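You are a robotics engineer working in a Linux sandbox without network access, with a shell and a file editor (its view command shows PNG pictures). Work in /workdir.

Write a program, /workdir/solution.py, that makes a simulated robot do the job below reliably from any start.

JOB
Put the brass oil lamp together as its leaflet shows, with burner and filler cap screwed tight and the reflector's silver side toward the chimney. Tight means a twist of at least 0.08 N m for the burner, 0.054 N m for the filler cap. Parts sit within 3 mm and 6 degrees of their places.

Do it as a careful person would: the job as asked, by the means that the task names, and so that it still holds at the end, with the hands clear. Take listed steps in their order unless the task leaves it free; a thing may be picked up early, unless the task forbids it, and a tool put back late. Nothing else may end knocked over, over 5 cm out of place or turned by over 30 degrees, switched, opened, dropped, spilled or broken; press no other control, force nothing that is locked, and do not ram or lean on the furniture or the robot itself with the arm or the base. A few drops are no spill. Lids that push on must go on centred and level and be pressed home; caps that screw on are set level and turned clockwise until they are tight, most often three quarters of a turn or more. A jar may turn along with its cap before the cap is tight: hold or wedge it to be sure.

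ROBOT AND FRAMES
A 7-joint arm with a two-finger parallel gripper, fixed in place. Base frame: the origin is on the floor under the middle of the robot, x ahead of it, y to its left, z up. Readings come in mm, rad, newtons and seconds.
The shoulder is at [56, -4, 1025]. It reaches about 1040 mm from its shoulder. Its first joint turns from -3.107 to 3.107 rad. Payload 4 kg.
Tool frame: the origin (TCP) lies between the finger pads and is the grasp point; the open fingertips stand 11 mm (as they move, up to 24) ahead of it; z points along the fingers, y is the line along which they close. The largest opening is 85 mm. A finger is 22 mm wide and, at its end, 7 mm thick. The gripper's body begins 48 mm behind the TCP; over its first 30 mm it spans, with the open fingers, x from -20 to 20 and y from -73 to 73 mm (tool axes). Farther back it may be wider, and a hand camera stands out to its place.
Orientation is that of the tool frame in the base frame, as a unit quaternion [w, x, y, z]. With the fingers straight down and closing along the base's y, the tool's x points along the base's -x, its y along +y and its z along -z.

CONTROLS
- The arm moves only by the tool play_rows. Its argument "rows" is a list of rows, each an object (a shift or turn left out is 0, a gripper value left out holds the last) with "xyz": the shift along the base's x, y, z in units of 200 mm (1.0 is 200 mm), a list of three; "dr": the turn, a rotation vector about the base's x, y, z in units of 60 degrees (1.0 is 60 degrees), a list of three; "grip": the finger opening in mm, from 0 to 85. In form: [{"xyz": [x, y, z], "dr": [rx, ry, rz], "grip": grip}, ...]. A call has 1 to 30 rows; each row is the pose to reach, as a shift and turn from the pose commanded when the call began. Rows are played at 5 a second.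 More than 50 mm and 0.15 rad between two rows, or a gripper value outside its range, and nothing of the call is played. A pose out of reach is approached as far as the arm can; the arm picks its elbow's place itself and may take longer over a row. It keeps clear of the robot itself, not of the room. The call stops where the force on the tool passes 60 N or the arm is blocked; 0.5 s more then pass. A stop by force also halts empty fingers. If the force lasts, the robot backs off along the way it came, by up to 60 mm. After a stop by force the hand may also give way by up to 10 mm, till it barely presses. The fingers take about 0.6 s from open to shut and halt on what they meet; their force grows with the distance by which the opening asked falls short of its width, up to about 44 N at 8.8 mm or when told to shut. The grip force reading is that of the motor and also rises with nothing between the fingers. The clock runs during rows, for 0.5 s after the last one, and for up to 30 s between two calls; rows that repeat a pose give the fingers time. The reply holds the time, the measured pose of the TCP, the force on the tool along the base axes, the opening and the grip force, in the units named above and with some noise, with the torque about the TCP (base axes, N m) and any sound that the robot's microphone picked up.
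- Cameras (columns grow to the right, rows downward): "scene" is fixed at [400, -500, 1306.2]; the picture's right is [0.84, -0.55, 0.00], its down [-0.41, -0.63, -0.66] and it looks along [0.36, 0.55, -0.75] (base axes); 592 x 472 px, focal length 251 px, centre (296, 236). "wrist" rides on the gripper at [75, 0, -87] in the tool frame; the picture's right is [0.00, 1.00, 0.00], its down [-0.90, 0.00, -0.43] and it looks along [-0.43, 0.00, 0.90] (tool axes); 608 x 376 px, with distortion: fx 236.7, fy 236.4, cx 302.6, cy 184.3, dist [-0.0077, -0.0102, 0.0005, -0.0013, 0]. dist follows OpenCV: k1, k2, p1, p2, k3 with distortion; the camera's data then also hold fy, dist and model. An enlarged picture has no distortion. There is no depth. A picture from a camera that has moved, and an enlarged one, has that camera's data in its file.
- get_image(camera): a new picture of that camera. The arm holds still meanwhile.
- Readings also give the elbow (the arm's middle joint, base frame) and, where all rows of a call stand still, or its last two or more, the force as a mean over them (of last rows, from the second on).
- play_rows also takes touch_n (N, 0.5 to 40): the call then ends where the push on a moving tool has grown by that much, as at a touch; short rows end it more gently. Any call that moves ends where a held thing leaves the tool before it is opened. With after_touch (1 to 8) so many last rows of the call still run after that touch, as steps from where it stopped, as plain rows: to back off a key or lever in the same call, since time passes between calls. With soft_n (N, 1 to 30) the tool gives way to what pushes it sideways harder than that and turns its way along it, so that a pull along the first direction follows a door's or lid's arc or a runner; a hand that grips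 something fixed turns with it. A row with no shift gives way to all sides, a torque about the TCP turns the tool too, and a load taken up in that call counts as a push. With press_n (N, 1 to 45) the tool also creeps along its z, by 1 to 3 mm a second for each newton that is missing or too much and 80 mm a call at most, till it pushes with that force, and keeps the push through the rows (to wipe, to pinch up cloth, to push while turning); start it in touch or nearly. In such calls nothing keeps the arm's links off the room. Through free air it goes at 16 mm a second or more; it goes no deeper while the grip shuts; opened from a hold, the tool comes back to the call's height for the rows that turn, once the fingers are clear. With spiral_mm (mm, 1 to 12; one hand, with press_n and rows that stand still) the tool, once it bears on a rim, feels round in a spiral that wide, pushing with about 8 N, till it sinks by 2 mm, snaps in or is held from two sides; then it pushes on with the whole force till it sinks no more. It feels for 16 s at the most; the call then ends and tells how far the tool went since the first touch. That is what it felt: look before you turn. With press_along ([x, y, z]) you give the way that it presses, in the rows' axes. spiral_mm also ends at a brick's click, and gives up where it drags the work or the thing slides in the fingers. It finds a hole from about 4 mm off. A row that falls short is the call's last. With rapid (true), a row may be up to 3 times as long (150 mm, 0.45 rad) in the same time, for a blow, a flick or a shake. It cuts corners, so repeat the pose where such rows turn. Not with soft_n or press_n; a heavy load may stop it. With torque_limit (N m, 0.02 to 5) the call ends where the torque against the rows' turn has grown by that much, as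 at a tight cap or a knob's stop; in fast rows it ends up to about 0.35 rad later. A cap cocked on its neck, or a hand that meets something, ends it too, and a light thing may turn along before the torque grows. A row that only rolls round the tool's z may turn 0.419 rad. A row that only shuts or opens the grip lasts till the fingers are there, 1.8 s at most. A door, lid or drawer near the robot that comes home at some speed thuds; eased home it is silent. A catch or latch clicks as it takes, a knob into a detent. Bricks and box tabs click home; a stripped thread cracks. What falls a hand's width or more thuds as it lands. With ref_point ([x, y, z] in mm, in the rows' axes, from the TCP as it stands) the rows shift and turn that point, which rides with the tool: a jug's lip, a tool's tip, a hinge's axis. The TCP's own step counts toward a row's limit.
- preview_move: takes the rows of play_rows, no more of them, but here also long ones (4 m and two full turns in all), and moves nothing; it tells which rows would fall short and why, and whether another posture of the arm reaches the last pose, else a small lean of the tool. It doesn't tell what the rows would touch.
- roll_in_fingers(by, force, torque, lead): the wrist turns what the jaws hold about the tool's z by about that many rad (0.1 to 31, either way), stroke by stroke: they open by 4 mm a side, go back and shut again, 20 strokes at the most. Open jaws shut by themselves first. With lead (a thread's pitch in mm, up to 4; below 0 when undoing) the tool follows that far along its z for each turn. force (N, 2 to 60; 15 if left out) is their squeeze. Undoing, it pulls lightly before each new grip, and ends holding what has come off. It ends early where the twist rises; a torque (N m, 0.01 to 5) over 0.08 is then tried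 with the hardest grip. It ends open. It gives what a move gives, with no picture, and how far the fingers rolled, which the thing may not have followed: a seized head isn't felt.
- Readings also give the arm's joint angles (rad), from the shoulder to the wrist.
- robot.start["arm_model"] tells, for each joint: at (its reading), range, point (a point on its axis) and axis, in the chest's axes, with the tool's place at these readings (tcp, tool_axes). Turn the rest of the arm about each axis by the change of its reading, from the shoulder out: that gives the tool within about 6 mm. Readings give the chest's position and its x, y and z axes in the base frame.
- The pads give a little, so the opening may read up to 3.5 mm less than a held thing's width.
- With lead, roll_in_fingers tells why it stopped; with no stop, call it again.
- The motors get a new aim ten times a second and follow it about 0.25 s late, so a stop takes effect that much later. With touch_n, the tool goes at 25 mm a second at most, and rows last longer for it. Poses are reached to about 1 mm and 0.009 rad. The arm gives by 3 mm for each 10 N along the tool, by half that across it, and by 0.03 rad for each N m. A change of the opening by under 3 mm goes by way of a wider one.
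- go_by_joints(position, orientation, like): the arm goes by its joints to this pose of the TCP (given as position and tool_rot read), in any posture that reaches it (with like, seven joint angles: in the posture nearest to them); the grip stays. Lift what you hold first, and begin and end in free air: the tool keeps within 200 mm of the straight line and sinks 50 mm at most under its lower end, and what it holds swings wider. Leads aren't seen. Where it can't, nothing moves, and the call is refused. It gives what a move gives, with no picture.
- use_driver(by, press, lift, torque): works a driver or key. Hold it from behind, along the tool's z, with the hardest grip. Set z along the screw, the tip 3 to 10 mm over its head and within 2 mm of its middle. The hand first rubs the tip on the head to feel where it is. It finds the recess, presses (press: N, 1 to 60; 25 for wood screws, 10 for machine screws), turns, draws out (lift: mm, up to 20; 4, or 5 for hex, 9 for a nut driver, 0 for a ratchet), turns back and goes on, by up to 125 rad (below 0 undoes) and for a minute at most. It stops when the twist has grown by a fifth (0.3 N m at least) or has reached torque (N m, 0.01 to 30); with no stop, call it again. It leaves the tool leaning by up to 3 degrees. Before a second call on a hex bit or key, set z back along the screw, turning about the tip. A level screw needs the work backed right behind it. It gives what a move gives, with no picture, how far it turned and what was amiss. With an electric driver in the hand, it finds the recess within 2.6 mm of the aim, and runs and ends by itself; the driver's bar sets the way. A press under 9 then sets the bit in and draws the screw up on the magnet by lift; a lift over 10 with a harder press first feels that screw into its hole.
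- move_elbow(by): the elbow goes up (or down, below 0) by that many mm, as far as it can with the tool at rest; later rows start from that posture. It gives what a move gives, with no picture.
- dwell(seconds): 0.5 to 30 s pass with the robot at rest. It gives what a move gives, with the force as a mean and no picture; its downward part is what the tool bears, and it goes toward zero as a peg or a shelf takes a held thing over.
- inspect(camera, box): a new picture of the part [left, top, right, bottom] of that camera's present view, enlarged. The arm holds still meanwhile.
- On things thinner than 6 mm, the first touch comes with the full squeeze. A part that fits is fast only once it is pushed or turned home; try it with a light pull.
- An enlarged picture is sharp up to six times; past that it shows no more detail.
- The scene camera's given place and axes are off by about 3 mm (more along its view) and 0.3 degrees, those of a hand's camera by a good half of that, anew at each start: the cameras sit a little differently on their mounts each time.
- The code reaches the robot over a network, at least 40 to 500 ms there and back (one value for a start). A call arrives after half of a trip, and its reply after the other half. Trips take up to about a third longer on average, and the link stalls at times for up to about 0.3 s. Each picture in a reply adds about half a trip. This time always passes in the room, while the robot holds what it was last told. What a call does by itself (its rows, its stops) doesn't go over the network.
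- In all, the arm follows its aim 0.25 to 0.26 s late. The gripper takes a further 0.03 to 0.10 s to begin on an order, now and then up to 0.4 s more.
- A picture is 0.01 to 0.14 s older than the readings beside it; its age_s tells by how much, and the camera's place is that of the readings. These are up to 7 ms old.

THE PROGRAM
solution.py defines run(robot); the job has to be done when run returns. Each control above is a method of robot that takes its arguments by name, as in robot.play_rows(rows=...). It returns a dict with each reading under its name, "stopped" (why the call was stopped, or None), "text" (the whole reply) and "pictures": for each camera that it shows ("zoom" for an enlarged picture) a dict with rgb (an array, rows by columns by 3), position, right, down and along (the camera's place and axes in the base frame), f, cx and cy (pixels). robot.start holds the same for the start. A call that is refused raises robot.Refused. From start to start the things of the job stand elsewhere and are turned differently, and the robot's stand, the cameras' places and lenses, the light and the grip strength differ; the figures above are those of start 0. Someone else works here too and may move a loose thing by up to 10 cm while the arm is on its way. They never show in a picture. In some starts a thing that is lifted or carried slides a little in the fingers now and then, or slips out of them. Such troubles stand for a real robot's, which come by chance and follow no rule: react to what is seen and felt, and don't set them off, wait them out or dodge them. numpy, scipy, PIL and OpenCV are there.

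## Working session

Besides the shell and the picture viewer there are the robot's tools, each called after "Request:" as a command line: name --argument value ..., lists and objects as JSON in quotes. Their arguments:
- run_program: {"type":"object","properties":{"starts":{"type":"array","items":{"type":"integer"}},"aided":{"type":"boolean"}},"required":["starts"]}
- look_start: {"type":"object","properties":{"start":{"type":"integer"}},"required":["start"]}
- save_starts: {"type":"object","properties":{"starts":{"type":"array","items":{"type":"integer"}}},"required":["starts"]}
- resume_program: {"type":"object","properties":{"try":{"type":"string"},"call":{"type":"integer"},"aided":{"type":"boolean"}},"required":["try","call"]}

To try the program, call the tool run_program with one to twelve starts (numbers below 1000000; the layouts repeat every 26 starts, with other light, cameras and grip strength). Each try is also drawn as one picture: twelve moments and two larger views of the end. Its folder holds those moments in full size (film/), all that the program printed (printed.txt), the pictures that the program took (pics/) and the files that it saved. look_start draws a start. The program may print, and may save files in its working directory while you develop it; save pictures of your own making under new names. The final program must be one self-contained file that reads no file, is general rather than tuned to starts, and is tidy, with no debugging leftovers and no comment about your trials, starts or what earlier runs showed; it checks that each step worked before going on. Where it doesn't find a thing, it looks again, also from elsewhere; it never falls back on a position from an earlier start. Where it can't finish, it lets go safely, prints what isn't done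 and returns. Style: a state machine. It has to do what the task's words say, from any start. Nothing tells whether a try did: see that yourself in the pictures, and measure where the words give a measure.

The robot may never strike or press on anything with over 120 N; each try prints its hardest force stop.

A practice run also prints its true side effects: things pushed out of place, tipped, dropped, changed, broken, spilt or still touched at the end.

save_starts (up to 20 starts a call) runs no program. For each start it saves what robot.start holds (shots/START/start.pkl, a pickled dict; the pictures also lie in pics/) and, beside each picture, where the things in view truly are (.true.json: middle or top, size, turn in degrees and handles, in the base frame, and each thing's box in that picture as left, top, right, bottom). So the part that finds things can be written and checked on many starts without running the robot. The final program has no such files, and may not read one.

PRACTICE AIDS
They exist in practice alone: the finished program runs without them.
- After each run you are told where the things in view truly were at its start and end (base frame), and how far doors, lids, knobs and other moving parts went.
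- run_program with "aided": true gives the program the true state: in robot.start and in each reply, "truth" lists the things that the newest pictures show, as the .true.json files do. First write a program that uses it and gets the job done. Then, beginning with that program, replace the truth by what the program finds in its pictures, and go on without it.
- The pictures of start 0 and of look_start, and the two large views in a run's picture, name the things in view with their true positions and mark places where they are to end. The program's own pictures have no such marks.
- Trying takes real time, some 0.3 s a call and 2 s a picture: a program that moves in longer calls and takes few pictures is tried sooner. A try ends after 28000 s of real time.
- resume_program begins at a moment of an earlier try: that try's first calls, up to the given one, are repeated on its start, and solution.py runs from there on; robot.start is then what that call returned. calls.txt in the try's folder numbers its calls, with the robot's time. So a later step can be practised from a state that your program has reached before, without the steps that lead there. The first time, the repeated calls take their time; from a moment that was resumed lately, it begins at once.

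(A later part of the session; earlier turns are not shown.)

```bash
cd /workdir; cat src/p8_job.py
```

```text
# ----------------------------------------------------------------------------- the job

State = enum.Enum("State", "SURVEY GAUGE NEXT DRAW_IN LOCATE PICK CARRY INSERT SCREW REGRIP "
                           "RELEASE VERIFY PUT_BACK RECOVER FINISH DONE")

STEPS_PER_PART = 60
MOST_SURVEYS = 7
MOST_STROKES = 7
NEARLY_HOME = 3.5  # a loose part that stops this near its seat may be let go
WELL_IN = 9.0  # and on a second try one this near, since the lamp guides it
BLOCK_LOAD = 1.6  # N; a part that weighs more has the parts block hanging on it
FULL_RUN = 9.0  # rad; a thread that has turned this far has run down
TIGHT = 0.2  # N m, well above what either thread asks for


class Job:
    """The state machine. Each state is a method that returns the next state."""

    def __init__(self, robot):
        self.robot = robot
        self.world = World()
        self.arm = Arm(robot, self.world)
        self.eyes = Eyes(robot, self.arm, self.world)
        self.plan = Planner(self.arm, self.world)
        self.gauged = False
        self.overview = []
        self.begin(ORDER[0])

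    def begin(self, part):
        self.part, self.steps, self.surveys = part, 0, 0
        self.grasp = self.spin = self.origin = self.taken = self.trouble = None
        self.misses = self.doubts = self.strokes = self.turned = 0
        self.tight = False

    def run(self, state=State.SURVEY):
        while state is not State.DONE:
            self.steps += 1
            if self.steps > STEPS_PER_PART:
                state = State.FINISH
            try:
                state = getattr(self, state.name.lower())()
            except (Setback, self.robot.Refused) as trouble:
                self.trouble = str(trouble)
                state = State.RECOVER

    # Finding things

    def survey(self):
        """Looks over the whole table, from a little elsewhere each time."""
        if self.surveys == MOST_SURVEYS:
            return State.FINISH
        aside = 45 * toward(2.1 * self.surveys) * bool(self.surveys)
        self.surveys += 1
        lanes = [-350, -180, -10, 160][::1 if self.arm.place[1] < -95 else -1]
        views = []
        for x, y, lean in [(650, y, 15 * DEG) for y in lanes] + [(560, y, 0.0) for y in lanes[::-1]]:
            tool = hand_pose((0, 0, 0), 0.0, lean)
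            eye = np.array([x, y, self.world.table + 480]) + aside
            views.append((self.arm.within_reach(shifted(tool, eye - apply(tool, CAMERA_IN_TOOL))), eye + [360 * lean - 70, 0, 0]))
        self.arm.set_opening(85.0)
        if self.world.poses:
            self.arm.travel(views[0][0])
        self.arm.unwind(views[0][0])
        self.overview = []
        for tool, middle in views:
            self.arm.travel(tool)
            self.overview.append(self.eyes.snap_around(middle, 200, 290))
        self.eyes.take_stock(self.overview, fallen=self.part if self.gauged else None)
        for name in ("base", self.part)[:1 + self.gauged]:
            if name not in self.world.poses:
                raise Setback(f"the {name} was not found")
        return State.NEXT if self.gauged else State.GAUGE

    def gauge(self):
        """Looks at the base from several sides, to measure it, the camera and the table."""
        pictures, places = [], []
        for roll, lean, height in ((0, 25, 160), (90, 10, 110), (0, 10, 60), (-90, 10, 110)):
            self.arm.travel(self.plan.vantage("base", roll * DEG, lean * DEG, height))
            pictures.append(self.eyes.snap_at("base"))
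            if not self.eyes.check("base", pictures[-1:], reach=12.0):
                raise Setback("the base is not where it was")
            places.append(self.world.poses["base"][:3, 3])
        self.world.put("base", pose(np.mean(places, 0), self.world.poses["base"][:3, :3]))
        base = self.eyes.calibrate(pictures + self.overview)
        if min(self.eyes.rate("base", base, [picture]) for picture in pictures) < LIKELY["base"]:
            raise Setback("the views of the base don't agree")
        self.eyes.take_stock(self.overview)
        self.world.put("base", base)
        self.gauged = True
        return State.NEXT

    def search_for(self, name):
        """The next state when a thing is not where it was."""
        self.trouble = f"the {name} is not where it was"
        if not self.arm.held:
            return State.SURVEY
        place = self.world.poses[name][:3, 3]
        found = self.eyes.find(name, [self.eyes.snap_around(place, 190, 190)], around=place)
        return State.CARRY if found else State.PUT_BACK

    def next(self):
        missing = [part for part in ORDER if part not in self.world.on_lamp]
        if not missing:
            return State.FINISH
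        if missing[0] != self.part:
            self.begin(missing[0])
        if self.part not in self.world.poses:
            return State.SURVEY
        return State.LOCATE if self.plan.can_fit(self.part, self.world.poses["base"]) else State.DRAW_IN

    # Taking hold

    def tool_for(self, name):
        return grasp_pose(name, self.world.poses[name], self.grasp, self.world.table)

    def hover_over(self, name):
        self.grasp = self.plan.grasp(name) or self.plan.grasp(name, for_good=False)
        if self.grasp is None:
            raise Setback(f"there is no way to grasp the {name}")
        self.arm.set_opening(GRIP[name].wide)
        above = backed_off(self.tool_for(name), name, self.world.poses[name])
        self.arm.travel(self.arm.within_reach(shifted(above, 40 * UP)))

    def straddle(self, name):
        """Lowers the open fingers round a part."""
        tool = self.tool_for(name)
        above = backed_off(tool, name, self.world.poses[name])
        if np.linalg.norm((above - self.arm.tool)[:3, 3]) > 2:
            self.arm.feel_to(above)
        self.arm.feel_to(tool)
        self.arm.settle(tool, within=0.6)

    def withdraw(self, name):
        """Takes the load off the fingers, opens them and draws them clear of a part."""
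        if self.arm.reply["contact_force"][2] > 3:
            self.arm.shift(0.4 * self.arm.reply["contact_force"][2] * UP)
        self.arm.let_go(GRIP[name].loose)
        self.arm.go_straight(backed_off(self.arm.tool, name, self.world.poses[name]), step=10)

    def draw_in(self):
        """Slides the lamp nearer, by its burner or else its neck."""
        handle = "burner" if "burner" in self.world.on_lamp else "base"
        self.hover_over(handle)
        if not self.eyes.check("base", [self.eyes.snap_at("base")]):
            return self.search_for("base")
        pull = self.plan.pull(ORDER[ORDER.index(self.part):])
        if pull is None:
            raise Setback("the lamp is out of reach and can't be drawn nearer")
        self.straddle(handle)
        self.arm.grasp(handle)
        before = self.arm.place
        self.arm.shift(pull, step=3, touch_n=20)
        self.world.put("base", shifted(self.world.poses["base"], (self.arm.place - before) * [1, 1, 0]))
        self.withdraw(handle)
        self.arm.travel(self.plan.vantage("base", 0.0, 10 * DEG, 110))
        return State.NEXT if self.eyes.find("base", [self.eyes.snap_at("base", pad=1.5)], self.arm.place) else State.SURVEY

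    def locate(self):
        name, before = self.part, self.world.poses[self.part]
        self.hover_over(name)
        if not self.eyes.check(name, [self.eyes.snap_at(name, pad=1.6)]):
            return self.search_for(name)
        return State.PICK if np.linalg.norm((self.world.poses[name] - before)[:3, 3]) < 6 else State.LOCATE

    def pick(self):
        name, before = self.part, self.world.poses[self.part]
        self.straddle(name)
        there = self.eyes.check(name, [self.eyes.snap_at(name, pad=1.4)], reach=4.0)
        shift = np.linalg.norm(apply(self.world.poses[name], grip_point(name)) - apply(before, grip_point(name)))
        self.doubts = 0 if there else self.doubts + 1
        if shift > 3 or self.doubts % 3:
            self.arm.go_straight(backed_off(self.arm.tool, name, before), step=10)
            self.trouble = f"the {name} moved as the hand came down"
            return State.SURVEY if self.doubts % 3 == 2 else State.LOCATE
        self.origin, self.misses, empty = self.world.poses[name], 0, self.arm.load()
        self.arm.grasp(name)
        self.taken = clamped(name, inv(self.arm.tool) @ self.origin)
        self.arm.held, self.arm.in_hand = name, self.taken
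        self.arm.shift(28 * UP, step=7)
        if name in IN_BLOCK and self.arm.load() - empty > BLOCK_LOAD:
            self.trouble = f"the {name} sticks in the parts block"
            self.set_down()
            return State.LOCATE
        return State.CARRY

    # Fitting

    def carry(self):
        """Brings the part over its seat and measures both it and the lamp from there."""
        name = self.part
        self.spin = self.plan.best_spin(name, self.arm.in_hand)
        if self.spin is None:
            self.trouble = f"the seat of the {name} can't be reached"
            return State.PUT_BACK
        self.arm.travel(self.plan.lookout(name, self.plan.seated(name, self.arm.in_hand, self.spin)), margin=30.0)
        before = {thing: self.world.poses[thing][:3, 3] for thing in ("base", name)}
        if not self.eyes.check("base", [self.eyes.snap_at("base")]):
            return self.search_for("base")
        shift = self.world.poses["base"][:3, 3] - before["base"]
        if np.linalg.norm(shift) < 2:
            self.world.put("base", shifted(self.world.poses["base"], -shift / 2))
        if self.eyes.sight_held(self.eyes.snap_held(), self.taken) < 0.2:
            raise Setback(f"the {name} can't be made out in the fingers")
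        slid = self.world.poses[name][:3, 3] - before[name]
        return State.INSERT if max(np.linalg.norm(slid), np.linalg.norm(shift)) < 6 else State.CARRY

    def insert(self):
        """Lowers the part until it touches; where it sits on a rim, circles it lightly until it drops in."""
        name, arm = self.part, self.arm
        goal = self.plan.seated(name, arm.in_hand, self.spin)
        arm.feel_to(above_rim(goal, name))
        arm.settle(above_rim(goal, name), arm.in_hand[:3, 3], within=0.4, tries=6)
        if not arm.shift((goal[2, 3] - 5 - arm.place[2]) * UP, step=2.0, rest=2, touch_n=3):
            raise Setback(f"the {name} did not meet its seat")
        for radius in np.array([0.7, 1.2, 1.8]) * (1 + GRIP[name].tips / 100):
            if HOME[name] < arm.place[2] - goal[2, 3] < RIM[name] + 3:
                circle = [radius * toward(angle) for angle in np.arange(0, 540, 36) * DEG]
                arm.play([(shift, (0, 0, 0)) for shift in circle + [(0, 0, 0)] * 2], press_n=3, press_along=[0, 0, -1])
        self.strokes, self.turned, self.tight = 0, 0.0, False
        if arm.place[2] - goal[2, 3] > (HOME[name] if name in THREADED else WELL_IN if self.misses else NEARLY_HOME):
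            if not arm.shift(8 * UP, step=1.0, touch_n=3) or name not in THREADED:
                raise Setback(f"the {name} did not go in")
            arm.shift((0, 0, 0), rest=4, press_n=3, press_along=[0, 0, -1])
        if name not in THREADED:
            return State.RELEASE
        off_axis = np.hypot(*apply(arm.in_hand, grip_point(name))[:2])
        return State.SCREW if abs(lean_of(goal)) < 2 * DEG and off_axis < 1.5 else State.REGRIP

    def screw(self):
        """One clockwise stroke; where the twist rises, small steps until it reads as tight."""
        arm, start = self.arm, self.arm.roll
        arm.held = None
        stop = arm.shift((0, 0, 0), -(start + STROKE_END) * UP, turn_step=0.08, rest=0, press_n=8, torque_limit=TIGHT)
        self.strokes += 1
        self.turned += start - arm.roll
        if stop and self.turned < 3 and self.strokes < 3:
            self.trouble = f"the {self.part} binds at the start of its thread"
            self.turned = 0.0
            arm.shift((0, 0, 0), (min(start + 0.3, STROKE_END + 0.3) - arm.roll) * UP, turn_step=0.14, press_n=3)
            return State.SCREW
        for _ in range(12 if stop else 0):
            arm.shift((0, 0, 0), -0.02 * UP, press_n=8)
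            if arm.reply["ft_torque"][2] > TIGHT:
                self.tight = True
                return State.RELEASE
        return State.REGRIP if self.strokes < MOST_STROKES else State.RELEASE

    def regrip(self):
        name = self.part
        self.withdraw(name)
        self.world.put(name, shifted(self.world.seat(name), 2 * UP))
        self.grasp = self.plan.stroke_grasp(name)
        self.arm.travel(backed_off(self.tool_for(name), name, self.world.poses[name]), margin=4.0)
        if not self.eyes.check("base", [self.eyes.snap_at("base")]):
            raise Setback("the lamp is not where it was")
        self.world.put(name, shifted(self.world.seat(name), 2 * UP))
        self.straddle(name)
        self.arm.grasp(name)
        return State.SCREW

    def release(self):
        self.withdraw(self.part)
        return State.VERIFY

    def verify(self):
        """Looks from two sides whether the part sits in its place."""
        name, pictures = self.part, []
        self.world.put(name, self.world.seat(name))
        self.arm.set_opening(85.0)
        for roll in np.array([-65, 65]) * DEG * np.copysign(1, -self.arm.roll):
            self.arm.travel(self.plan.vantage(name, roll, 0.0, 50))
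            pictures.append(self.eyes.snap_at("base", name))
        error = self.eyes.off_seat(name, pictures)
        if error is None:
            self.trouble = f"the {name} can't be seen on the lamp"
            return State.SURVEY
        self.world.put(name, self.world.seat(name) @ error)
        centred, height = np.hypot(*error[:2, 3]) < 3 and tilt_of(error) < 5.5 * DEG, error[2, 3]
        if name in THREADED:
            home = self.tight and height < (4.0 if self.turned > FULL_RUN else 1.8)
        else:
            home = height < 2.0
        if centred and home:
            self.world.on_lamp[name] = pose(SEAT[name]) @ (np.eye(4) if name in THREADED else error)
            return State.NEXT
        self.trouble = f"the {name} does not sit right"
        if self.tight:
            return State.FINISH
        on_thread = name in THREADED and centred and height < HOME[name] - 1
        return State.REGRIP if on_thread and self.strokes < MOST_STROKES else State.LOCATE

    # When something went wrong

    def set_down(self):
        self.arm.shift(-(self.world.poses[self.part][2, 3] - self.world.table + 30) * UP, step=3, touch_n=3)
        self.withdraw(self.part)

    def put_back(self):
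        above = shifted(self.plan.set_down_pose(self.part, self.arm.in_hand, self.origin), 26 * UP)
        self.arm.travel(self.arm.within_reach(shifted(above, 35 * UP)), margin=30.0)
        if not self.arm.go_straight(above, step=3, touch_n=3):
            self.arm.settle(above, self.arm.in_hand[:3, 3])
        self.set_down()
        return State.SURVEY

    def recover(self):
        """Gets the hand clear, then tries again with the part in hand or looks where it is."""
        name, arm = self.part, self.arm
        self.misses += 1
        if not arm.held:
            arm.let_go(max(GRIP[name].loose, arm.opening))
        arm.go_straight(arm.within_reach(shifted(arm.tool, 25 * UP)), step=8)
        if arm.held:
            return State.CARRY if self.misses < 5 else State.PUT_BACK
        known = {"base", name} <= set(self.world.poses)
        if known and np.hypot(*(self.world.poses[name] - self.world.seat(name))[:2, 3]) < 30:
            return State.VERIFY
        return State.SURVEY

    def finish(self):
        """Lets go of anything still held, lifts the hand clear and reports."""
        try:
            if self.arm.held:
                self.set_down()
            self.arm.let_go(max(self.arm.opening, self.arm.gap + 8) if self.arm.gap < 75 else 85.0)
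            self.arm.travel(self.arm.within_reach(pose([*self.arm.place[:2], self.world.table + 360], self.arm.tool[:3, :3])))
        except (Setback, self.robot.Refused) as trouble:
            print(f"The hand could not be lifted clear: {trouble}.")
        missing = [part for part in ORDER if part not in self.world.on_lamp]
        print(f"Not done: {', '.join(missing)} ({self.trouble})." if missing else "The lamp is assembled.")
        return State.DONE


def run(robot):
    Job(robot).run()
```

```bash
cd /workdir; cat src/p7_grasp.py; cat src/p2_plan.py
```

```text
# ----------------------------------------------------------------------------- choosing grasps

Grasp = namedtuple("Grasp", "heading lean")
ALL_ROUND = np.arange(0, 360, 15) * DEG
LEANS = np.array([0, 8, -8, 16, -16, 24, -24, 32, -32, 45, -45]) * DEG
STROKE_END = 2.4


def stands_round(name, frame):
    return name != "reflector" and abs(frame[2, 2]) > np.cos(12 * DEG)


def headings_for(name, frame):
    return ALL_ROUND if stands_round(name, frame) else (0.0, np.pi)


def pitch_in(tool, frame):
    """The angle from a part's axis to the fingers, about the line along which they close."""
    axis = frame[:3, 2] @ tool[:3, :3]
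    return np.arctan2(axis[0], -axis[2])


def grasp_pose(name, frame, grasp, table):
    """The tool's pose for a grasp; unless the part stands and is round, the heading counts from its own."""
    heading = grasp.heading
    if name == "reflector":
        frame = pose(frame[:3, 3], rot(z=yaw_of(frame)))
    if not stands_round(name, frame):
        heading += yaw_of(frame) if name == "reflector" else np.arctan2(frame[1, 2], frame[0, 2])
    pitch = pitch_in(hand_pose((0, 0, 0), heading, grasp.lean), frame)
    point = grip_point(name, 5 * abs(np.sin(pitch))) if frame[2, 2] > -0.5 else 2 * middle_of(name) - 5 * UP
    tips = hand_pose(apply(frame, point), heading, grasp.lean)
    tool = tips @ pose([np.clip(pitch / (2.5 * DEG), -6, 6), 0, -tips_ahead(GRIP[name].width)])
    return shifted(tool, max(0.0, table + 2 - lowest_tip(tool, GRIP[name].width)) * UP)


def lowest_tip(tool, opening):
    return apply(tool, [(x, 0, tips_ahead(opening)) for x in (-11, 11)])[:, 2].min()


def backed_off(tool, name, frame):
    """The tool drawn back along its fingers until they are above a part."""
    top = apply(frame, PART_POINTS[name])[:, 2].max()
    return tool @ pose([0, 0, max(0.0, top + 6 - lowest_tip(tool, GRIP[name].loose)) / tool[2, 2]])


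def above_rim(tool, name, more=0.0):
    return shifted(tool, (RIM[name] + (18 if name == "reflector" else 6) + more) * UP)


def clamped(name, in_hand):
    """A part's pose in the tool frame once the flat pads have centred and straightened it."""
    axis, side = unit(in_hand[:3, 2] * [1, 0, 1]), np.array([0.0, np.copysign(1, in_hand[1, 1]), 0.0])
    turn = np.c_[np.cross(side, axis), side, axis]
    return pose(apply(in_hand, grip_point(name)) * [1, 0, 1] - turn @ grip_point(name), turn)


class Planner:
    """Chooses among grasps and hand poses by reach, clearance and the camera's view."""

    def __init__(self, arm, world):
        self.arm, self.world, self.reach = arm, world, arm.reach

    def reaches(self, *tools):
        return all(self.reach.allows(tool) for tool in tools)

    def in_view(self, tool, name, without=()):
        points = apply(self.world.poses[name], PART_POINTS[name][::3])
        screens = self.world.solids((name, "chimney", *without))
        return 1 - screened(points, apply(tool, CAMERA_IN_TOOL), screens).mean()

    def roominess(self, tools, cloud, without):
        """The clearance as a merit of up to 14, or None if it is too small."""
        if self.world.clearance(tools, cloud, without) < 1.5:
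            return None
        return min(14.0, self.world.clearance(tools, cloud, without, clutter=True))

    def grasp(self, name, for_good=True):
        """The best way to take a part from where it rests, to fit it or else only to turn it; or None."""
        frame, grip, options = self.world.poses[name], GRIP[name], []
        for grasp in itertools.starmap(Grasp, itertools.product(headings_for(name, frame), LEANS)):
            tool = grasp_pose(name, frame, grasp, self.world.table)
            above, pitch = backed_off(tool, name, frame), abs(pitch_in(tool, frame))
            if (pitch < 52 * DEG or not for_good) and self.reaches(tool, above, shifted(tool, 28 * UP)):
                slant = (max(pitch, abs(grasp.lean)) if for_good else 4 * pitch) / DEG
                cost = 0.3 * slant + 4 * (slant > 5) + 0.7 * abs(self.arm.coordinates(tool)[3])
                options.append((cost, grasp, tool, above))
        cloud, best, merit = hand_points(grip.wide, grip.width + 3), None, -np.inf
        for cost, grasp, tool, above in sorted(options, key=lambda option: option[:2]):
            if 24 - cost < merit:
                break
            room = self.roominess([tool, pose((tool + above)[:3, 3] / 2, tool[:3, :3]), above], cloud, (name,) * (name != "base"))
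            if room is None or apply(tool, BODY_POINTS)[:, 2].min() < self.world.table + 8:
                continue
            score = room + 10 * min(self.in_view(view, name) for view in (tool, shifted(above, 40 * UP))) - cost
            if score > merit and (name in self.world.lamp() or not for_good or self.spins(name, clamped(name, inv(tool) @ frame))):
                best, merit = grasp, score
        return best

    def seated(self, name, in_hand, spin):
        return self.world.seat(name) @ pose(turn=rot(z=spin)) @ inv(in_hand)

    def spins(self, name, in_hand):
        """The turns about its axis with which the arm can bring a held part to its seat and leave it."""
        if abs(pitch_in(np.eye(4), in_hand)) > 55 * DEG:
            return []
        goals = {spin: self.seated(name, in_hand, spin) for spin in (ALL_ROUND if name in ROUND else [0.0])}
        return [spin for spin, goal in goals.items()
                if self.reaches(goal, above_rim(goal, name), backed_off(goal, name, self.world.seat(name)))]

    def best_spin(self, name, in_hand):
        cloud, best, merit = hand_points(GRIP[name].loose), None, -np.inf
        below = (name, "base", "burner", "wick", "dome")
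        for spin in self.spins(name, in_hand):
            goal = self.seated(name, in_hand, spin)
            room = self.roominess([goal, above_rim(goal, name)], cloud, below)
            if room is None:
                continue
            if name == "cap":
                room += 3 * min(self.world.clearance([goal], cloud, (name,)), 2.0)
            roll = self.arm.coordinates(goal)[3] - STROKE_END * (name in THREADED and abs(lean_of(goal)) < 2 * DEG)
            score = room + 10 * self.in_view(above_rim(goal, name, 30), "base", below + THREADED) - abs(roll)
            if score > merit:
                best, merit = spin, score
        return best

    def lookout(self, name, goal):
        """A pose above the seat from which the camera sees the held part beside the lamp."""
        back = shifted(above_rim(goal, name, 30), -(24 + 0.38 * GRIP[name].tips) * toward(heading_of(goal)))
        back = self.arm.within_reach(back)
        if self.world.clearance([back], self.arm.points(), (name,), clutter=True) > 12:
            return back
        for more in (30, 45, 60, 80):
            over = self.arm.within_reach(above_rim(goal, name, more))
            if self.world.clearance([over], self.arm.points(), (name,)) > 5:
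                break
        return over

    def set_down_pose(self, name, in_hand, origin):
        """The tool's pose to set a held part down: where it stood, or as upright as can be on a free spot."""
        if tilt_of(origin) < 5 * DEG:
            return origin @ inv(in_hand)
        pitch, cloud = pitch_in(np.eye(4), in_hand), hand_points(GRIP[name].loose)
        leans = sorted(np.arange(-35, 56, 5) * DEG, key=lambda lean: abs(abs(pitch - lean) - (name not in STANDING) * np.pi / 2))
        for lean, spot in itertools.product(leans, self.world.map.free_spots(self.world.solids((name,)), origin[:3, 3])):
            for roll in np.array([90, -90, 60, -60, 120, -120, 30, -30, 0]) * DEG:
                tool = hand_pose((0, 0, 0), self.reach.bearing(spot) + roll, lean)
                points = apply(tool @ in_hand, PART_POINTS[name])
                tool = shifted(tool, spot - [*points.mean(0)[:2], points[:, 2].min()])
                if apply(tool, BODY_POINTS)[:, 2].min() < self.world.table + 8:
                    break
                if (self.reaches(tool, shifted(tool, 60 * UP))
                        and self.world.clearance([tool], np.vstack([cloud, apply(in_hand, PART_POINTS[name])]), (name,), clutter=True) > 12):
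                    return tool
        return origin @ inv(in_hand)

    def stroke_grasp(self, name):
        """An upright grasp of a threaded part on the lamp, with the wrist wound back."""
        frame, cloud = self.world.poses[name], hand_points(GRIP[name].loose)
        grasps = [Grasp(self.reach.bearing(frame[:3, 3]) + roll, 0.0) for roll in STROKE_END - np.arange(0, 1.5, 0.2)]
        rooms = [self.world.clearance([grasp_pose(name, frame, grasp, self.world.table)], cloud, (name,)) for grasp in grasps]
        return grasps[int(np.argmax(np.minimum(rooms, 3.0)))]

    def vantage(self, name, roll, lean, height):
        """A free pose for looking down at a thing, the fingers pointing at its top from some height."""
        points = apply(self.world.poses[name], PART_POINTS[name])
        top = np.r_[points.mean(0)[:2], points[:, 2].max()]
        for more in range(0, 160, 20):
            tool = hand_pose(top, self.reach.bearing(top) + roll, lean)
            tool = self.arm.within_reach(tool @ pose([0, 0, (height + more) / tool[2, 2]]))
            if self.world.clearance([tool], self.arm.points(), clutter=True) > 20:
                break
        return tool

    def can_fit(self, name, base):
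        """Whether the arm can put a part on the lamp with its base at this pose."""
        seat = base @ pose(SEAT[name])
        leans = LEANS[:6] if name in ROUND and name not in THREADED else [0.0]
        tools = (grasp_pose(name, seat, Grasp(heading, lean), self.world.table)
                 for lean in leans for heading in headings_for(name, seat))
        return any(self.reaches(above_rim(tool, name, 3), backed_off(tool, name, shifted(seat, 2 * UP))) for tool in tools)

    def pull(self, parts):
        """A short free shift of the lamp that brings these parts' seats into reach, or None."""
        base = self.world.poses["base"]
        inward = self.reach.bearing(base[:3, 3]) + np.pi
        for length, aside in itertools.product(range(2, 160, 2), np.array([0, 20, -20, 40, -40, 60, -60]) * DEG):
            if all(self.can_fit(part, shifted(base, length * toward(inward + aside))) for part in parts):
                shift = (length + np.clip(42 - length, 4, 12)) * toward(inward + aside)
                way = [shifted(base, part * shift) for part in (0.5, 1.0)]
                if self.world.clearance(way, PART_POINTS["base"], self.world.lamp(), clutter=True) > 2:
                    return shift
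        return None


# ----------------------------------------------------------------------------- keeping clear

def skin(frame, half, spacing):
    """Points on the surface of a solid."""
    def span(h):
        return np.linspace(-h, h, int(np.ceil(2 * h / spacing)) + 1)

    if len(half) == 3:
        grid = np.stack(np.meshgrid(*map(span, half)), -1).reshape(-1, 3)
        return apply(frame, grid[(np.abs(grid) > half - 1e-6).any(1)])
    points = []
    for radius in np.arange(half[0], 0, -spacing):
        angles = np.linspace(0, 2 * np.pi, max(6, int(2 * np.pi * radius / spacing)), endpoint=False)
        for z in span(half[1]) if radius == half[0] else (-half[1], half[1]):
            points += [(radius * np.cos(a), radius * np.sin(a), z) for a in angles]
    return apply(frame, points)


def distance_to(frame, half, points):
    """Distance from points to a solid, below zero inside it."""
    local = (points - frame[:3, 3]) @ frame[:3, :3]
    if len(half) == 2:
        local = np.stack([np.hypot(local[..., 0], local[..., 1]), local[..., 2]], -1)
    beyond = np.abs(local) - half
    return np.sqrt((np.maximum(beyond, 0) ** 2).sum(-1)) + np.minimum(beyond.max(-1), 0)


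def span_box(x0, x1, y0, y1, z0, z1):
    low, high = np.array([x0, y0, z0], float), np.array([x1, y1, z1], float)
    return pose((low + high) / 2), np.abs(high - low) / 2


def link_box(start, end, width, thickness):
    """A finger link between two (y, z) points of the tool frame."""
    step = np.subtract(end, start)
    middle = np.add(start, end) / 2
    turn = rot(x=np.arctan2(step[1], step[0]))
    return pose([0, *middle], turn), np.array([width, np.hypot(*step) + thickness, thickness]) / 2


def finger_solids(opening):
    tip, inner = tips_ahead(opening), opening / 2
    knuckle = np.interp(opening, [0, 25, 55, 85], [57, 61, 64, 63]), -np.interp(opening, [0, 25, 55, 85], [63, 69, 78, 87])
    solids = []
    for side in (-1, 1):
        solids += [span_box(-11, 11, side * inner, side * (inner + 7), tip - 38, tip),
                   span_box(-8, 8, side * (inner + 7), side * (inner + 13), tip - 44, tip - 6),
                   link_box((side * (inner + 7), tip - 44), (side * (inner + 26), tip - 51), 30, 13),
                   link_box((side * (inner + 26), tip - 51), (side * knuckle[0], knuckle[1]), 28, 13),
                   link_box((side * (inner + 7), tip - 44), (side * 13, -78), 39, 13)]
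    return solids


HAND_BODY = [span_box(-16, 16, -26, 26, -66, -48), span_box(-16, 16, -42, 42, -103, -66),
             drum(38, -150, -103), drum(47, -260, -150), span_box(-56, -33, -15, 15, -121, -82),
             span_box(60, 96, -15, 15, -118, -82), span_box(35, 70, -6, 6, -128, -104),
             span_box(35, 80, -48, 48, -172, -134)]
BODY_POINTS = np.vstack([skin(*solid, 16) for solid in HAND_BODY])
PART_POINTS = {name: np.vstack([skin(*solid, 10) for solid in solids]) for name, solids in SOLIDS.items()}


def hand_points(*openings):
    return np.vstack([BODY_POINTS] + [skin(*solid, 12) for gap in openings for solid in finger_solids(gap)])


class Reach:
    """What the arm can reach with its elbow up."""

    def __init__(self, start):
        model = start["arm_model"]
        joints = np.array(model["point"]) + start["chest position"]
        self.shoulder = np.array([*joints[0, :2], joints[1, 2]])
        self.upper = np.linalg.norm(joints[3] - joints[1])
        self.fore = np.linalg.norm(joints[5] - joints[3])
        self.hand = np.linalg.norm(np.add(model["tcp"], start["chest position"]) - joints[5])

    def bearing(self, place):
        return np.arctan2(place[1] - self.shoulder[1], place[0] - self.shoulder[0])

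    def joints(self, tool):
        wrist = tool[:3, 3] - self.hand * tool[:3, 2] - self.shoulder
        cosine = (wrist @ wrist - self.upper ** 2 - self.fore ** 2) / (2 * self.upper * self.fore)
        elbow = np.arccos(np.clip(cosine, -1, 1))
        swing = np.arctan2(wrist[1], wrist[0])
        lift = (np.arctan2(np.hypot(*wrist[:2]), wrist[2])
                - np.arctan2(self.fore * np.sin(elbow), self.upper + self.fore * np.cos(elbow)))
        rest = (rot(z=swing) @ rot(y=lift + elbow)).T @ tool[:3, :3] @ np.diag([-1.0, -1.0, 1.0])
        return np.array([swing, lift, 0.0, elbow, -np.arctan2(rest[1, 2], rest[0, 2]),
                         np.arccos(np.clip(rest[2, 2], -1, 1)), -np.arctan2(rest[2, 1], -rest[2, 0])])

    def allows(self, tool, spare=0.0):
        q = self.joints(tool)
        return (q[1] > 0.1 + spare / 2 and 0.3 + spare < q[3] < 2.4 and abs(q[4]) < 2.0
                and 0.15 < q[5] < 1.95 - spare / 2 and abs(q[6]) < 2.85)


class World:
    """The table and the things on it, as last seen."""

    def __init__(self):
        self.table = 740.0
        self.map = None
        self.poses = {}
        self.on_lamp = {}

    def put(self, name, frame):
        self.poses[name] = frame
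        if name == "base":
            self.poses.update({part: frame @ own for part, own in self.on_lamp.items()})

    def seat(self, name):
        return self.poses["base"] @ pose(SEAT[name])

    def lamp(self):
        return ("base", *self.on_lamp)

    def solids(self, without=()):
        return [(frame @ own, half) for name, frame in self.poses.items()
                if name not in without for own, half in SOLIDS[name]]

    def clearance(self, tools, points, without=(), table=False, clutter=False):
        """Least distance from points that ride with the tool to anything else, 60 at most."""
        least, solids = 60.0, self.solids(without)
        for tool in tools:
            cloud = apply(tool, points)
            low, high = cloud.min(0), cloud.max(0)
            if table:
                least = min(least, low[2] - self.table)
            if clutter and self.map:
                least = min(least, self.map.distance(cloud - self.table * UP))
            for frame, half in solids:
                centre, size = frame[:3, 3], np.linalg.norm(half)
                if np.linalg.norm(np.clip(centre, low, high) - centre) < size + least:
                    least = min(least, distance_to(frame, half, cloud).min())
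            if least < -5:
                break
        return least
```

```bash
cd /workdir; cat src/p1_geom.py; cat src/p3_arm.py
```

```text
"""Assembles the oil lamp: filler cap, burner, wick, flame dome, reflector, chimney.

Lengths are in mm, angles in rad, poses are 4 x 4 matrices in the base frame.
A part's own frame has its origin in the middle of its foot and z along its axis.
"""
import copy
import enum
import itertools
from collections import namedtuple

import cv2
import numpy as np
from scipy import ndimage
from scipy.spatial.transform import Rotation

# ----------------------------------------------------------------------------- geometry

DEG = np.pi / 180
UP = np.array([0.0, 0.0, 1.0])


class Setback(Exception):
    """A step did not go as it should; the state machine decides what follows."""


def rot(x=0.0, y=0.0, z=0.0):
    return Rotation.from_rotvec([x, y, z]).as_matrix()


def turn_of(matrix):
    return Rotation.from_matrix(matrix).as_rotvec()


def pose(place=(0, 0, 0), turn=None):
    out = np.eye(4)
    out[:3, 3] = place
    if turn is not None:
        out[:3, :3] = turn
    return out


def inv(frame):
    return pose(-frame[:3, :3].T @ frame[:3, 3], frame[:3, :3].T)


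def apply(frame, points):
    return np.asarray(points, float) @ frame[:3, :3].T + frame[:3, 3]


def shifted(frame, shift):
    return pose(frame[:3, 3] + shift, frame[:3, :3])


def wrap(angle):
    return (angle + np.pi) % (2 * np.pi) - np.pi


def yaw_of(frame):
    return np.arctan2(-frame[0, 1], frame[1, 1])


def tilt_of(frame):
    return np.arccos(np.clip(frame[2, 2], -1, 1))


def toward(angle):
    return np.array([np.cos(angle), np.sin(angle), 0.0])


def hand_pose(place, heading, lean=0.0):
    """Tool pose with the camera on the side `heading` and the fingers leaning that way."""
    return pose(place, rot(z=heading) @ rot(y=-lean) @ np.diag([1.0, -1.0, -1.0]))


def heading_of(tool):
    return np.arctan2(tool[0, 1], -tool[1, 1])


def lean_of(tool):
    return np.arctan2(tool[:3, 2] @ toward(heading_of(tool)), -tool[2, 2])


def tips_ahead(opening):
    """How far the fingertips stand ahead of the TCP."""
    return float(np.interp(opening, [0, 12, 25, 40, 55, 70, 85], [24.1, 24.3, 23.8, 22.4, 19.9, 16.1, 11]))


# ----------------------------------------------------------------------------- the parts

FILLER = np.array([-40.0, -12.0, 0.0])
SOCKET = np.array([0.0, 47.0, 0.0])
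DISC_MIDDLE = np.array([0.0, -4.5, 75.0])

# Where a part's foot is while it stands in the parts block.
IN_BLOCK = {"burner": (0, -60.3, 13), "wick": (0, 5, 4), "reflector": (0, 60.4, 5)}

# Where each part's foot ends, in the frame of the lamp's base.
SEAT = {
    "cap": FILLER + [0, 0, 55.5],
    "burner": np.array([0.0, 0.0, 57.0]),
    "wick": np.array([0.0, 0.0, 68.0]),
    "dome": np.array([0.0, 0.0, 87.0]),
    "reflector": SOCKET + [0, 0, 57.0],
    "chimney": np.array([0.0, 0.0, 87.0]),
}
ORDER = list(SEAT)
THREADED = ("cap", "burner")
ROUND = ("cap", "burner", "wick", "dome", "chimney")

# How far above its seat a part first meets the lamp, and how far at most when it is home or on its thread.
RIM = {"cap": 10, "burner": 8.5, "wick": 34, "dome": 28, "reflector": 17, "chimney": 34}
HOME = {"cap": 7.0, "burner": 6.5, "wick": 1.6, "dome": 1.6, "reflector": 1.6, "chimney": 1.6}

# A part's width in the fingers, the openings to take it and to let it go, the fingertips' height above its foot.
Grip = namedtuple("Grip", "width wide loose tips")
GRIP = {
    "base": Grip(32.2, 44, 42, 59.5),
    "cap": Grip(24.3, 42, 32, 4),
    "burner": Grip(54, 72, 64, 22),
    "wick": Grip(10.5, 28, 22, 35.5),
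    "dome": Grip(36.6, 54, 48, 15.5),
    "reflector": Grip(6, 28, 26, 81),
    "chimney": Grip(36.5, 56, 52, 128),
}


def grip_point(name, higher=0.0):
    """The point of a part that lies between the fingertips."""
    return np.array([0.0, DISC_MIDDLE[1] * (name == "reflector"), GRIP[name].tips + higher])


def drum(radius, bottom, top, at=(0, 0, 0)):
    return pose(np.add(at, [0, 0, (bottom + top) / 2])), np.array([radius, (top - bottom) / 2])


def brick(width, depth, bottom, top, at=(0, 0, 0)):
    return pose(np.add(at, [0, 0, (bottom + top) / 2])), np.array([width, depth, top - bottom]) / 2


# Solids for keeping clear: a pose and the half sizes of a cylinder (two) or a box (three).
SOLIDS = {
    "base": [drum(60, 0, 50), drum(42, 50, 55), drum(15.7, 50, 66), drum(7.5, 50, 64, FILLER),
             brick(21, 11.4, 50, 74, SOCKET)],
    "cap": [drum(12.4, 0, 15)],
    "burner": [drum(16, 0, 12), drum(20, 12, 24), drum(27, 24, 45)],
    "wick": [drum(5.5, 0, 47)],
    "dome": [drum(18.3, 0, 34)],
    "chimney": [drum(24, 0, 20), drum(29, 20, 70), drum(24, 70, 90), drum(18.3, 90, 165)],
    "reflector": [(pose(DISC_MIDDLE, rot(x=np.pi / 2)), np.array([42.0, 3.0])), brick(16, 3, 0, 75)],
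    "block": [brick(80, 180, 0, 22)],
}


# ----------------------------------------------------------------------------- the arm

CAMERA_IN_TOOL = np.array([75.0, 0.0, -87.0])


class Arm:
    """Moves the tool and keeps the newest readings."""

    def __init__(self, robot, world):
        self.robot, self.world = robot, world
        self.reach = Reach(robot.start)
        self.opening = 85.0
        self.held = None
        self.in_hand = None
        self.note(robot.start)

    def note(self, reply):
        self.reply = reply
        w, x, y, z = reply["tool_rot"]
        self.tool = pose(reply["position"], Rotation.from_quat([x, y, z, w]).as_matrix())
        self.gap = reply["finger_gap"]
        if self.held:
            self.world.put(self.held, self.tool @ self.in_hand)
        return reply

    @property
    def place(self):
        return self.tool[:3, 3].copy()

    @property
    def roll(self):
        return self.coordinates(self.tool, near=self.reply["joint angles"][6])[3]

    def play(self, steps, **options):
        """Plays (shift, turn) steps; returns why the call was stopped, if it was."""
        rows = [{"xyz": (np.asarray(shift) / 200).tolist(), "dr": (np.asarray(turn) / (60 * DEG)).tolist(),
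                 "grip": float(self.opening)} for shift, turn in steps]
        reply = self.note(self.robot.play_rows(rows=rows, **options))
        if self.held and (self.gap < GRIP[self.held].width - 4.5 or "left the" in (reply["stopped"] or "")):
            name, self.held = self.held, None
            raise Setback(f"the {name} slipped out of the fingers")
        if "out of reach" in reply["text"]:
            return "out of reach"
        return reply["stopped"]

    def shift(self, shift, turn=(0, 0, 0), step=25.0, turn_step=0.1, rest=1, **options):
        """A straight move from the commanded pose."""
        shift, turn = np.array(shift, float), np.array(turn, float)
        count = int(max(1, np.ceil(np.linalg.norm(shift) / step), np.ceil(np.linalg.norm(turn) / turn_step)))
        for first in range(0, count, 28):
            rows = min(28, count - first)
            steps = [(shift * k / count, turn * k / count) for k in range(1, rows + 1)]
            stop = self.play(steps + steps[-1:] * (rest if first + rows == count else 0), **options)
            if stop:
                return stop
        return None

    def follow(self, tools):
        """Passes through closely spaced poses in free air."""
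        for first in range(0, len(tools), 22):
            steps = [(tool[:3, 3] - self.place, turn_of(tool[:3, :3] @ self.tool[:3, :3].T))
                     for tool in tools[first:first + 22]]
            stop = self.play(steps + steps[-1:])
            if stop:
                raise Setback(f"the way was not free ({stop[:60]})")

    def go_straight(self, goal, **options):
        return self.shift(goal[:3, 3] - self.place, turn_of(goal[:3, :3] @ self.tool[:3, :3].T), **options)

    def feel_to(self, goal):
        """A slow straight move that must not touch anything."""
        stop = self.go_straight(goal, step=4, touch_n=5)
        if stop:
            raise Setback(f"the way was not free ({stop[:60]})")

    def settle(self, goal, point=(0, 0, 0), within=0.45, tries=5):
        """Corrects small errors until a point of the tool is level with where the goal has it."""
        for _ in range(tries):
            error = apply(goal, point) - apply(self.tool, point)
            turn = turn_of(goal[:3, :3] @ self.tool[:3, :3].T)
            if np.hypot(*error[:2]) < within and abs(error[2]) < 1.2 and np.linalg.norm(turn) < 0.012:
                return
            if np.linalg.norm(self.reply["contact_force"]) > 8:
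                raise Setback("the hand bears on something")
            self.shift(error - np.cross(turn, self.tool[:3, :3] @ point), turn)

    def unwind(self, goal):
        """Goes by the joints to a pose high over the table, ending with the elbow up."""
        x, y, z, w = Rotation.from_matrix(goal[:3, :3]).as_quat()
        self.note(self.robot.go_by_joints(position=goal[:3, 3].tolist(), orientation=[w, x, y, z],
                                          like=self.reach.joints(goal).tolist()))

    def load(self):
        """The weight that the tool bears, in N."""
        return -self.note(self.robot.dwell(seconds=1.5))["mean force"][2]

    def set_opening(self, opening):
        self.opening = opening
        self.play([((0, 0, 0), (0, 0, 0))] * 2)

    def grasp(self, name):
        self.set_opening(0.0)
        if abs(self.gap - GRIP[name].width) > 4:
            raise Setback(f"the fingers shut to {self.gap:.0f} mm on the {name}")

    def let_go(self, opening):
        self.held = None
        self.set_opening(max(opening, self.gap + 6) if self.opening == 0 else opening)

    # Free moves are straight in place, lean and roll, the heading counted from the arm's bearing.

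    def coordinates(self, tool, near=0.0):
        roll = heading_of(tool) - self.reach.bearing(tool[:3, 3])
        return np.array([*tool[:3, 3], near + wrap(roll - near), lean_of(tool)])

    def tool_at(self, coordinates):
        return hand_pose(coordinates[:3], coordinates[3] + self.reach.bearing(coordinates), coordinates[4])

    def leg(self, start, end, step=30.0, eased=True):
        change = end - start
        count = int(np.ceil(max(np.linalg.norm(change[:3]) / step,
                                (abs(change[3]) + abs(change[4]) + np.linalg.norm(change[:2]) / 500) / 0.13, 1)))
        marks = np.arange(1, count + 1, dtype=float)
        if eased and count > 1:
            marks = np.r_[0.25, np.linspace(0.8, count - 0.8, count), count - 0.25, count]
        return [self.tool_at(start + change * mark / count) for mark in marks]

    def points(self):
        cloud = hand_points(self.gap if self.held else self.opening)
        return np.vstack([cloud, apply(self.in_hand, PART_POINTS[self.held])]) if self.held else cloud

    def reachable(self, coordinates):
        """The same pose, moved toward or away from the shoulder as far as is needed to reach it."""
        for pull in sorted(range(-190, 200, 10), key=abs):
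            other = coordinates - np.r_[pull * toward(self.reach.bearing(coordinates)), 0, 0]
            if self.reach.allows(self.tool_at(other), 0.03 if pull else 0):
                return other
        return coordinates

    def within_reach(self, tool):
        return self.tool_at(self.reachable(self.coordinates(tool)))

    def routes(self, start, end, lowest):
        """Ways that rise, cross and sink, the low and short ones first."""
        across = np.cross(UP, end[:3] - start[:3])
        across = np.r_[across / max(np.linalg.norm(across), 1e-6), 0, 0]
        options = itertools.product((0, 15, 35, 60, 90, 125, 165, 210, 260), (0, -60, 60, -120, 120))
        for rise, aside in sorted(options, key=lambda option: option[0] + 0.4 * abs(option[1])):
            height = max(min(start[2], self.world.table + 260), end[2], lowest) + rise
            first, last = (np.r_[c[:2], height, c[3:]] for c in (start, end))
            vias = [first, (first + last) / 2 + aside * across, last] if aside else [first, last]
            yield [start] + [self.reachable(via) for via in vias] + [end]

    def detours(self, start, end, lowest):
        """Ways through two scattered poses, for where no plain route is free."""
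        chance = np.random.default_rng(0)
        for spread in np.linspace(0.2, 1.3, 300):
            height = max(end[2], lowest) + spread * chance.uniform(0, 220)
            vias = [np.r_[c[:2], height, c[3:]] + spread * chance.integers(2) * chance.normal(0, [60, 60, 30, 0.4, 0.2])
                    for c in (start, end)]
            yield [start] + [self.reachable(via) for via in vias] + [end]

    def travel(self, goal, margin=22.0):
        """Goes to a pose round or over the things on the table; an empty hand passes over them all."""
        start, end = self.coordinates(self.tool, near=self.roll), self.coordinates(goal)
        far = np.linalg.norm((end - start)[:2]) > 70
        lowest = self.world.table + 215 if far and not self.held else 0
        cloud, without = self.points(), (self.held,)

        def room(tools):
            return self.world.clearance(tools, cloud, without, table=True, clutter=True)

        at_start, at_end = room([self.tool]), room([goal])
        for wanted, ways in itertools.product((margin, margin / 3), (self.routes, self.detours)):
            for route in ways(start, end, lowest):
                needs = [min(wanted, at_start - 1.5)] + [wanted] * (len(route) - 3) + [min(wanted, at_end - 1.5)]
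                legs = [(a, b, need) for a, b, need in zip(route, route[1:], needs) if np.abs(b - a) @ [1, 1, 1, 99, 99] > 1]
                if all(self.reach.allows(tool, -0.1) or abs(a[3]) > 2.6 for a, b, _ in legs for tool in self.leg(a, b, 40, False)) and all(
                        room(self.leg(a, b, 14, False)) >= need for a, b, need in legs[::-1]):
                    for a, b, _ in legs:
                        self.follow(self.leg(a, b, 24 if self.held else 36))
                    return
        raise Setback("there is no clear way")
```

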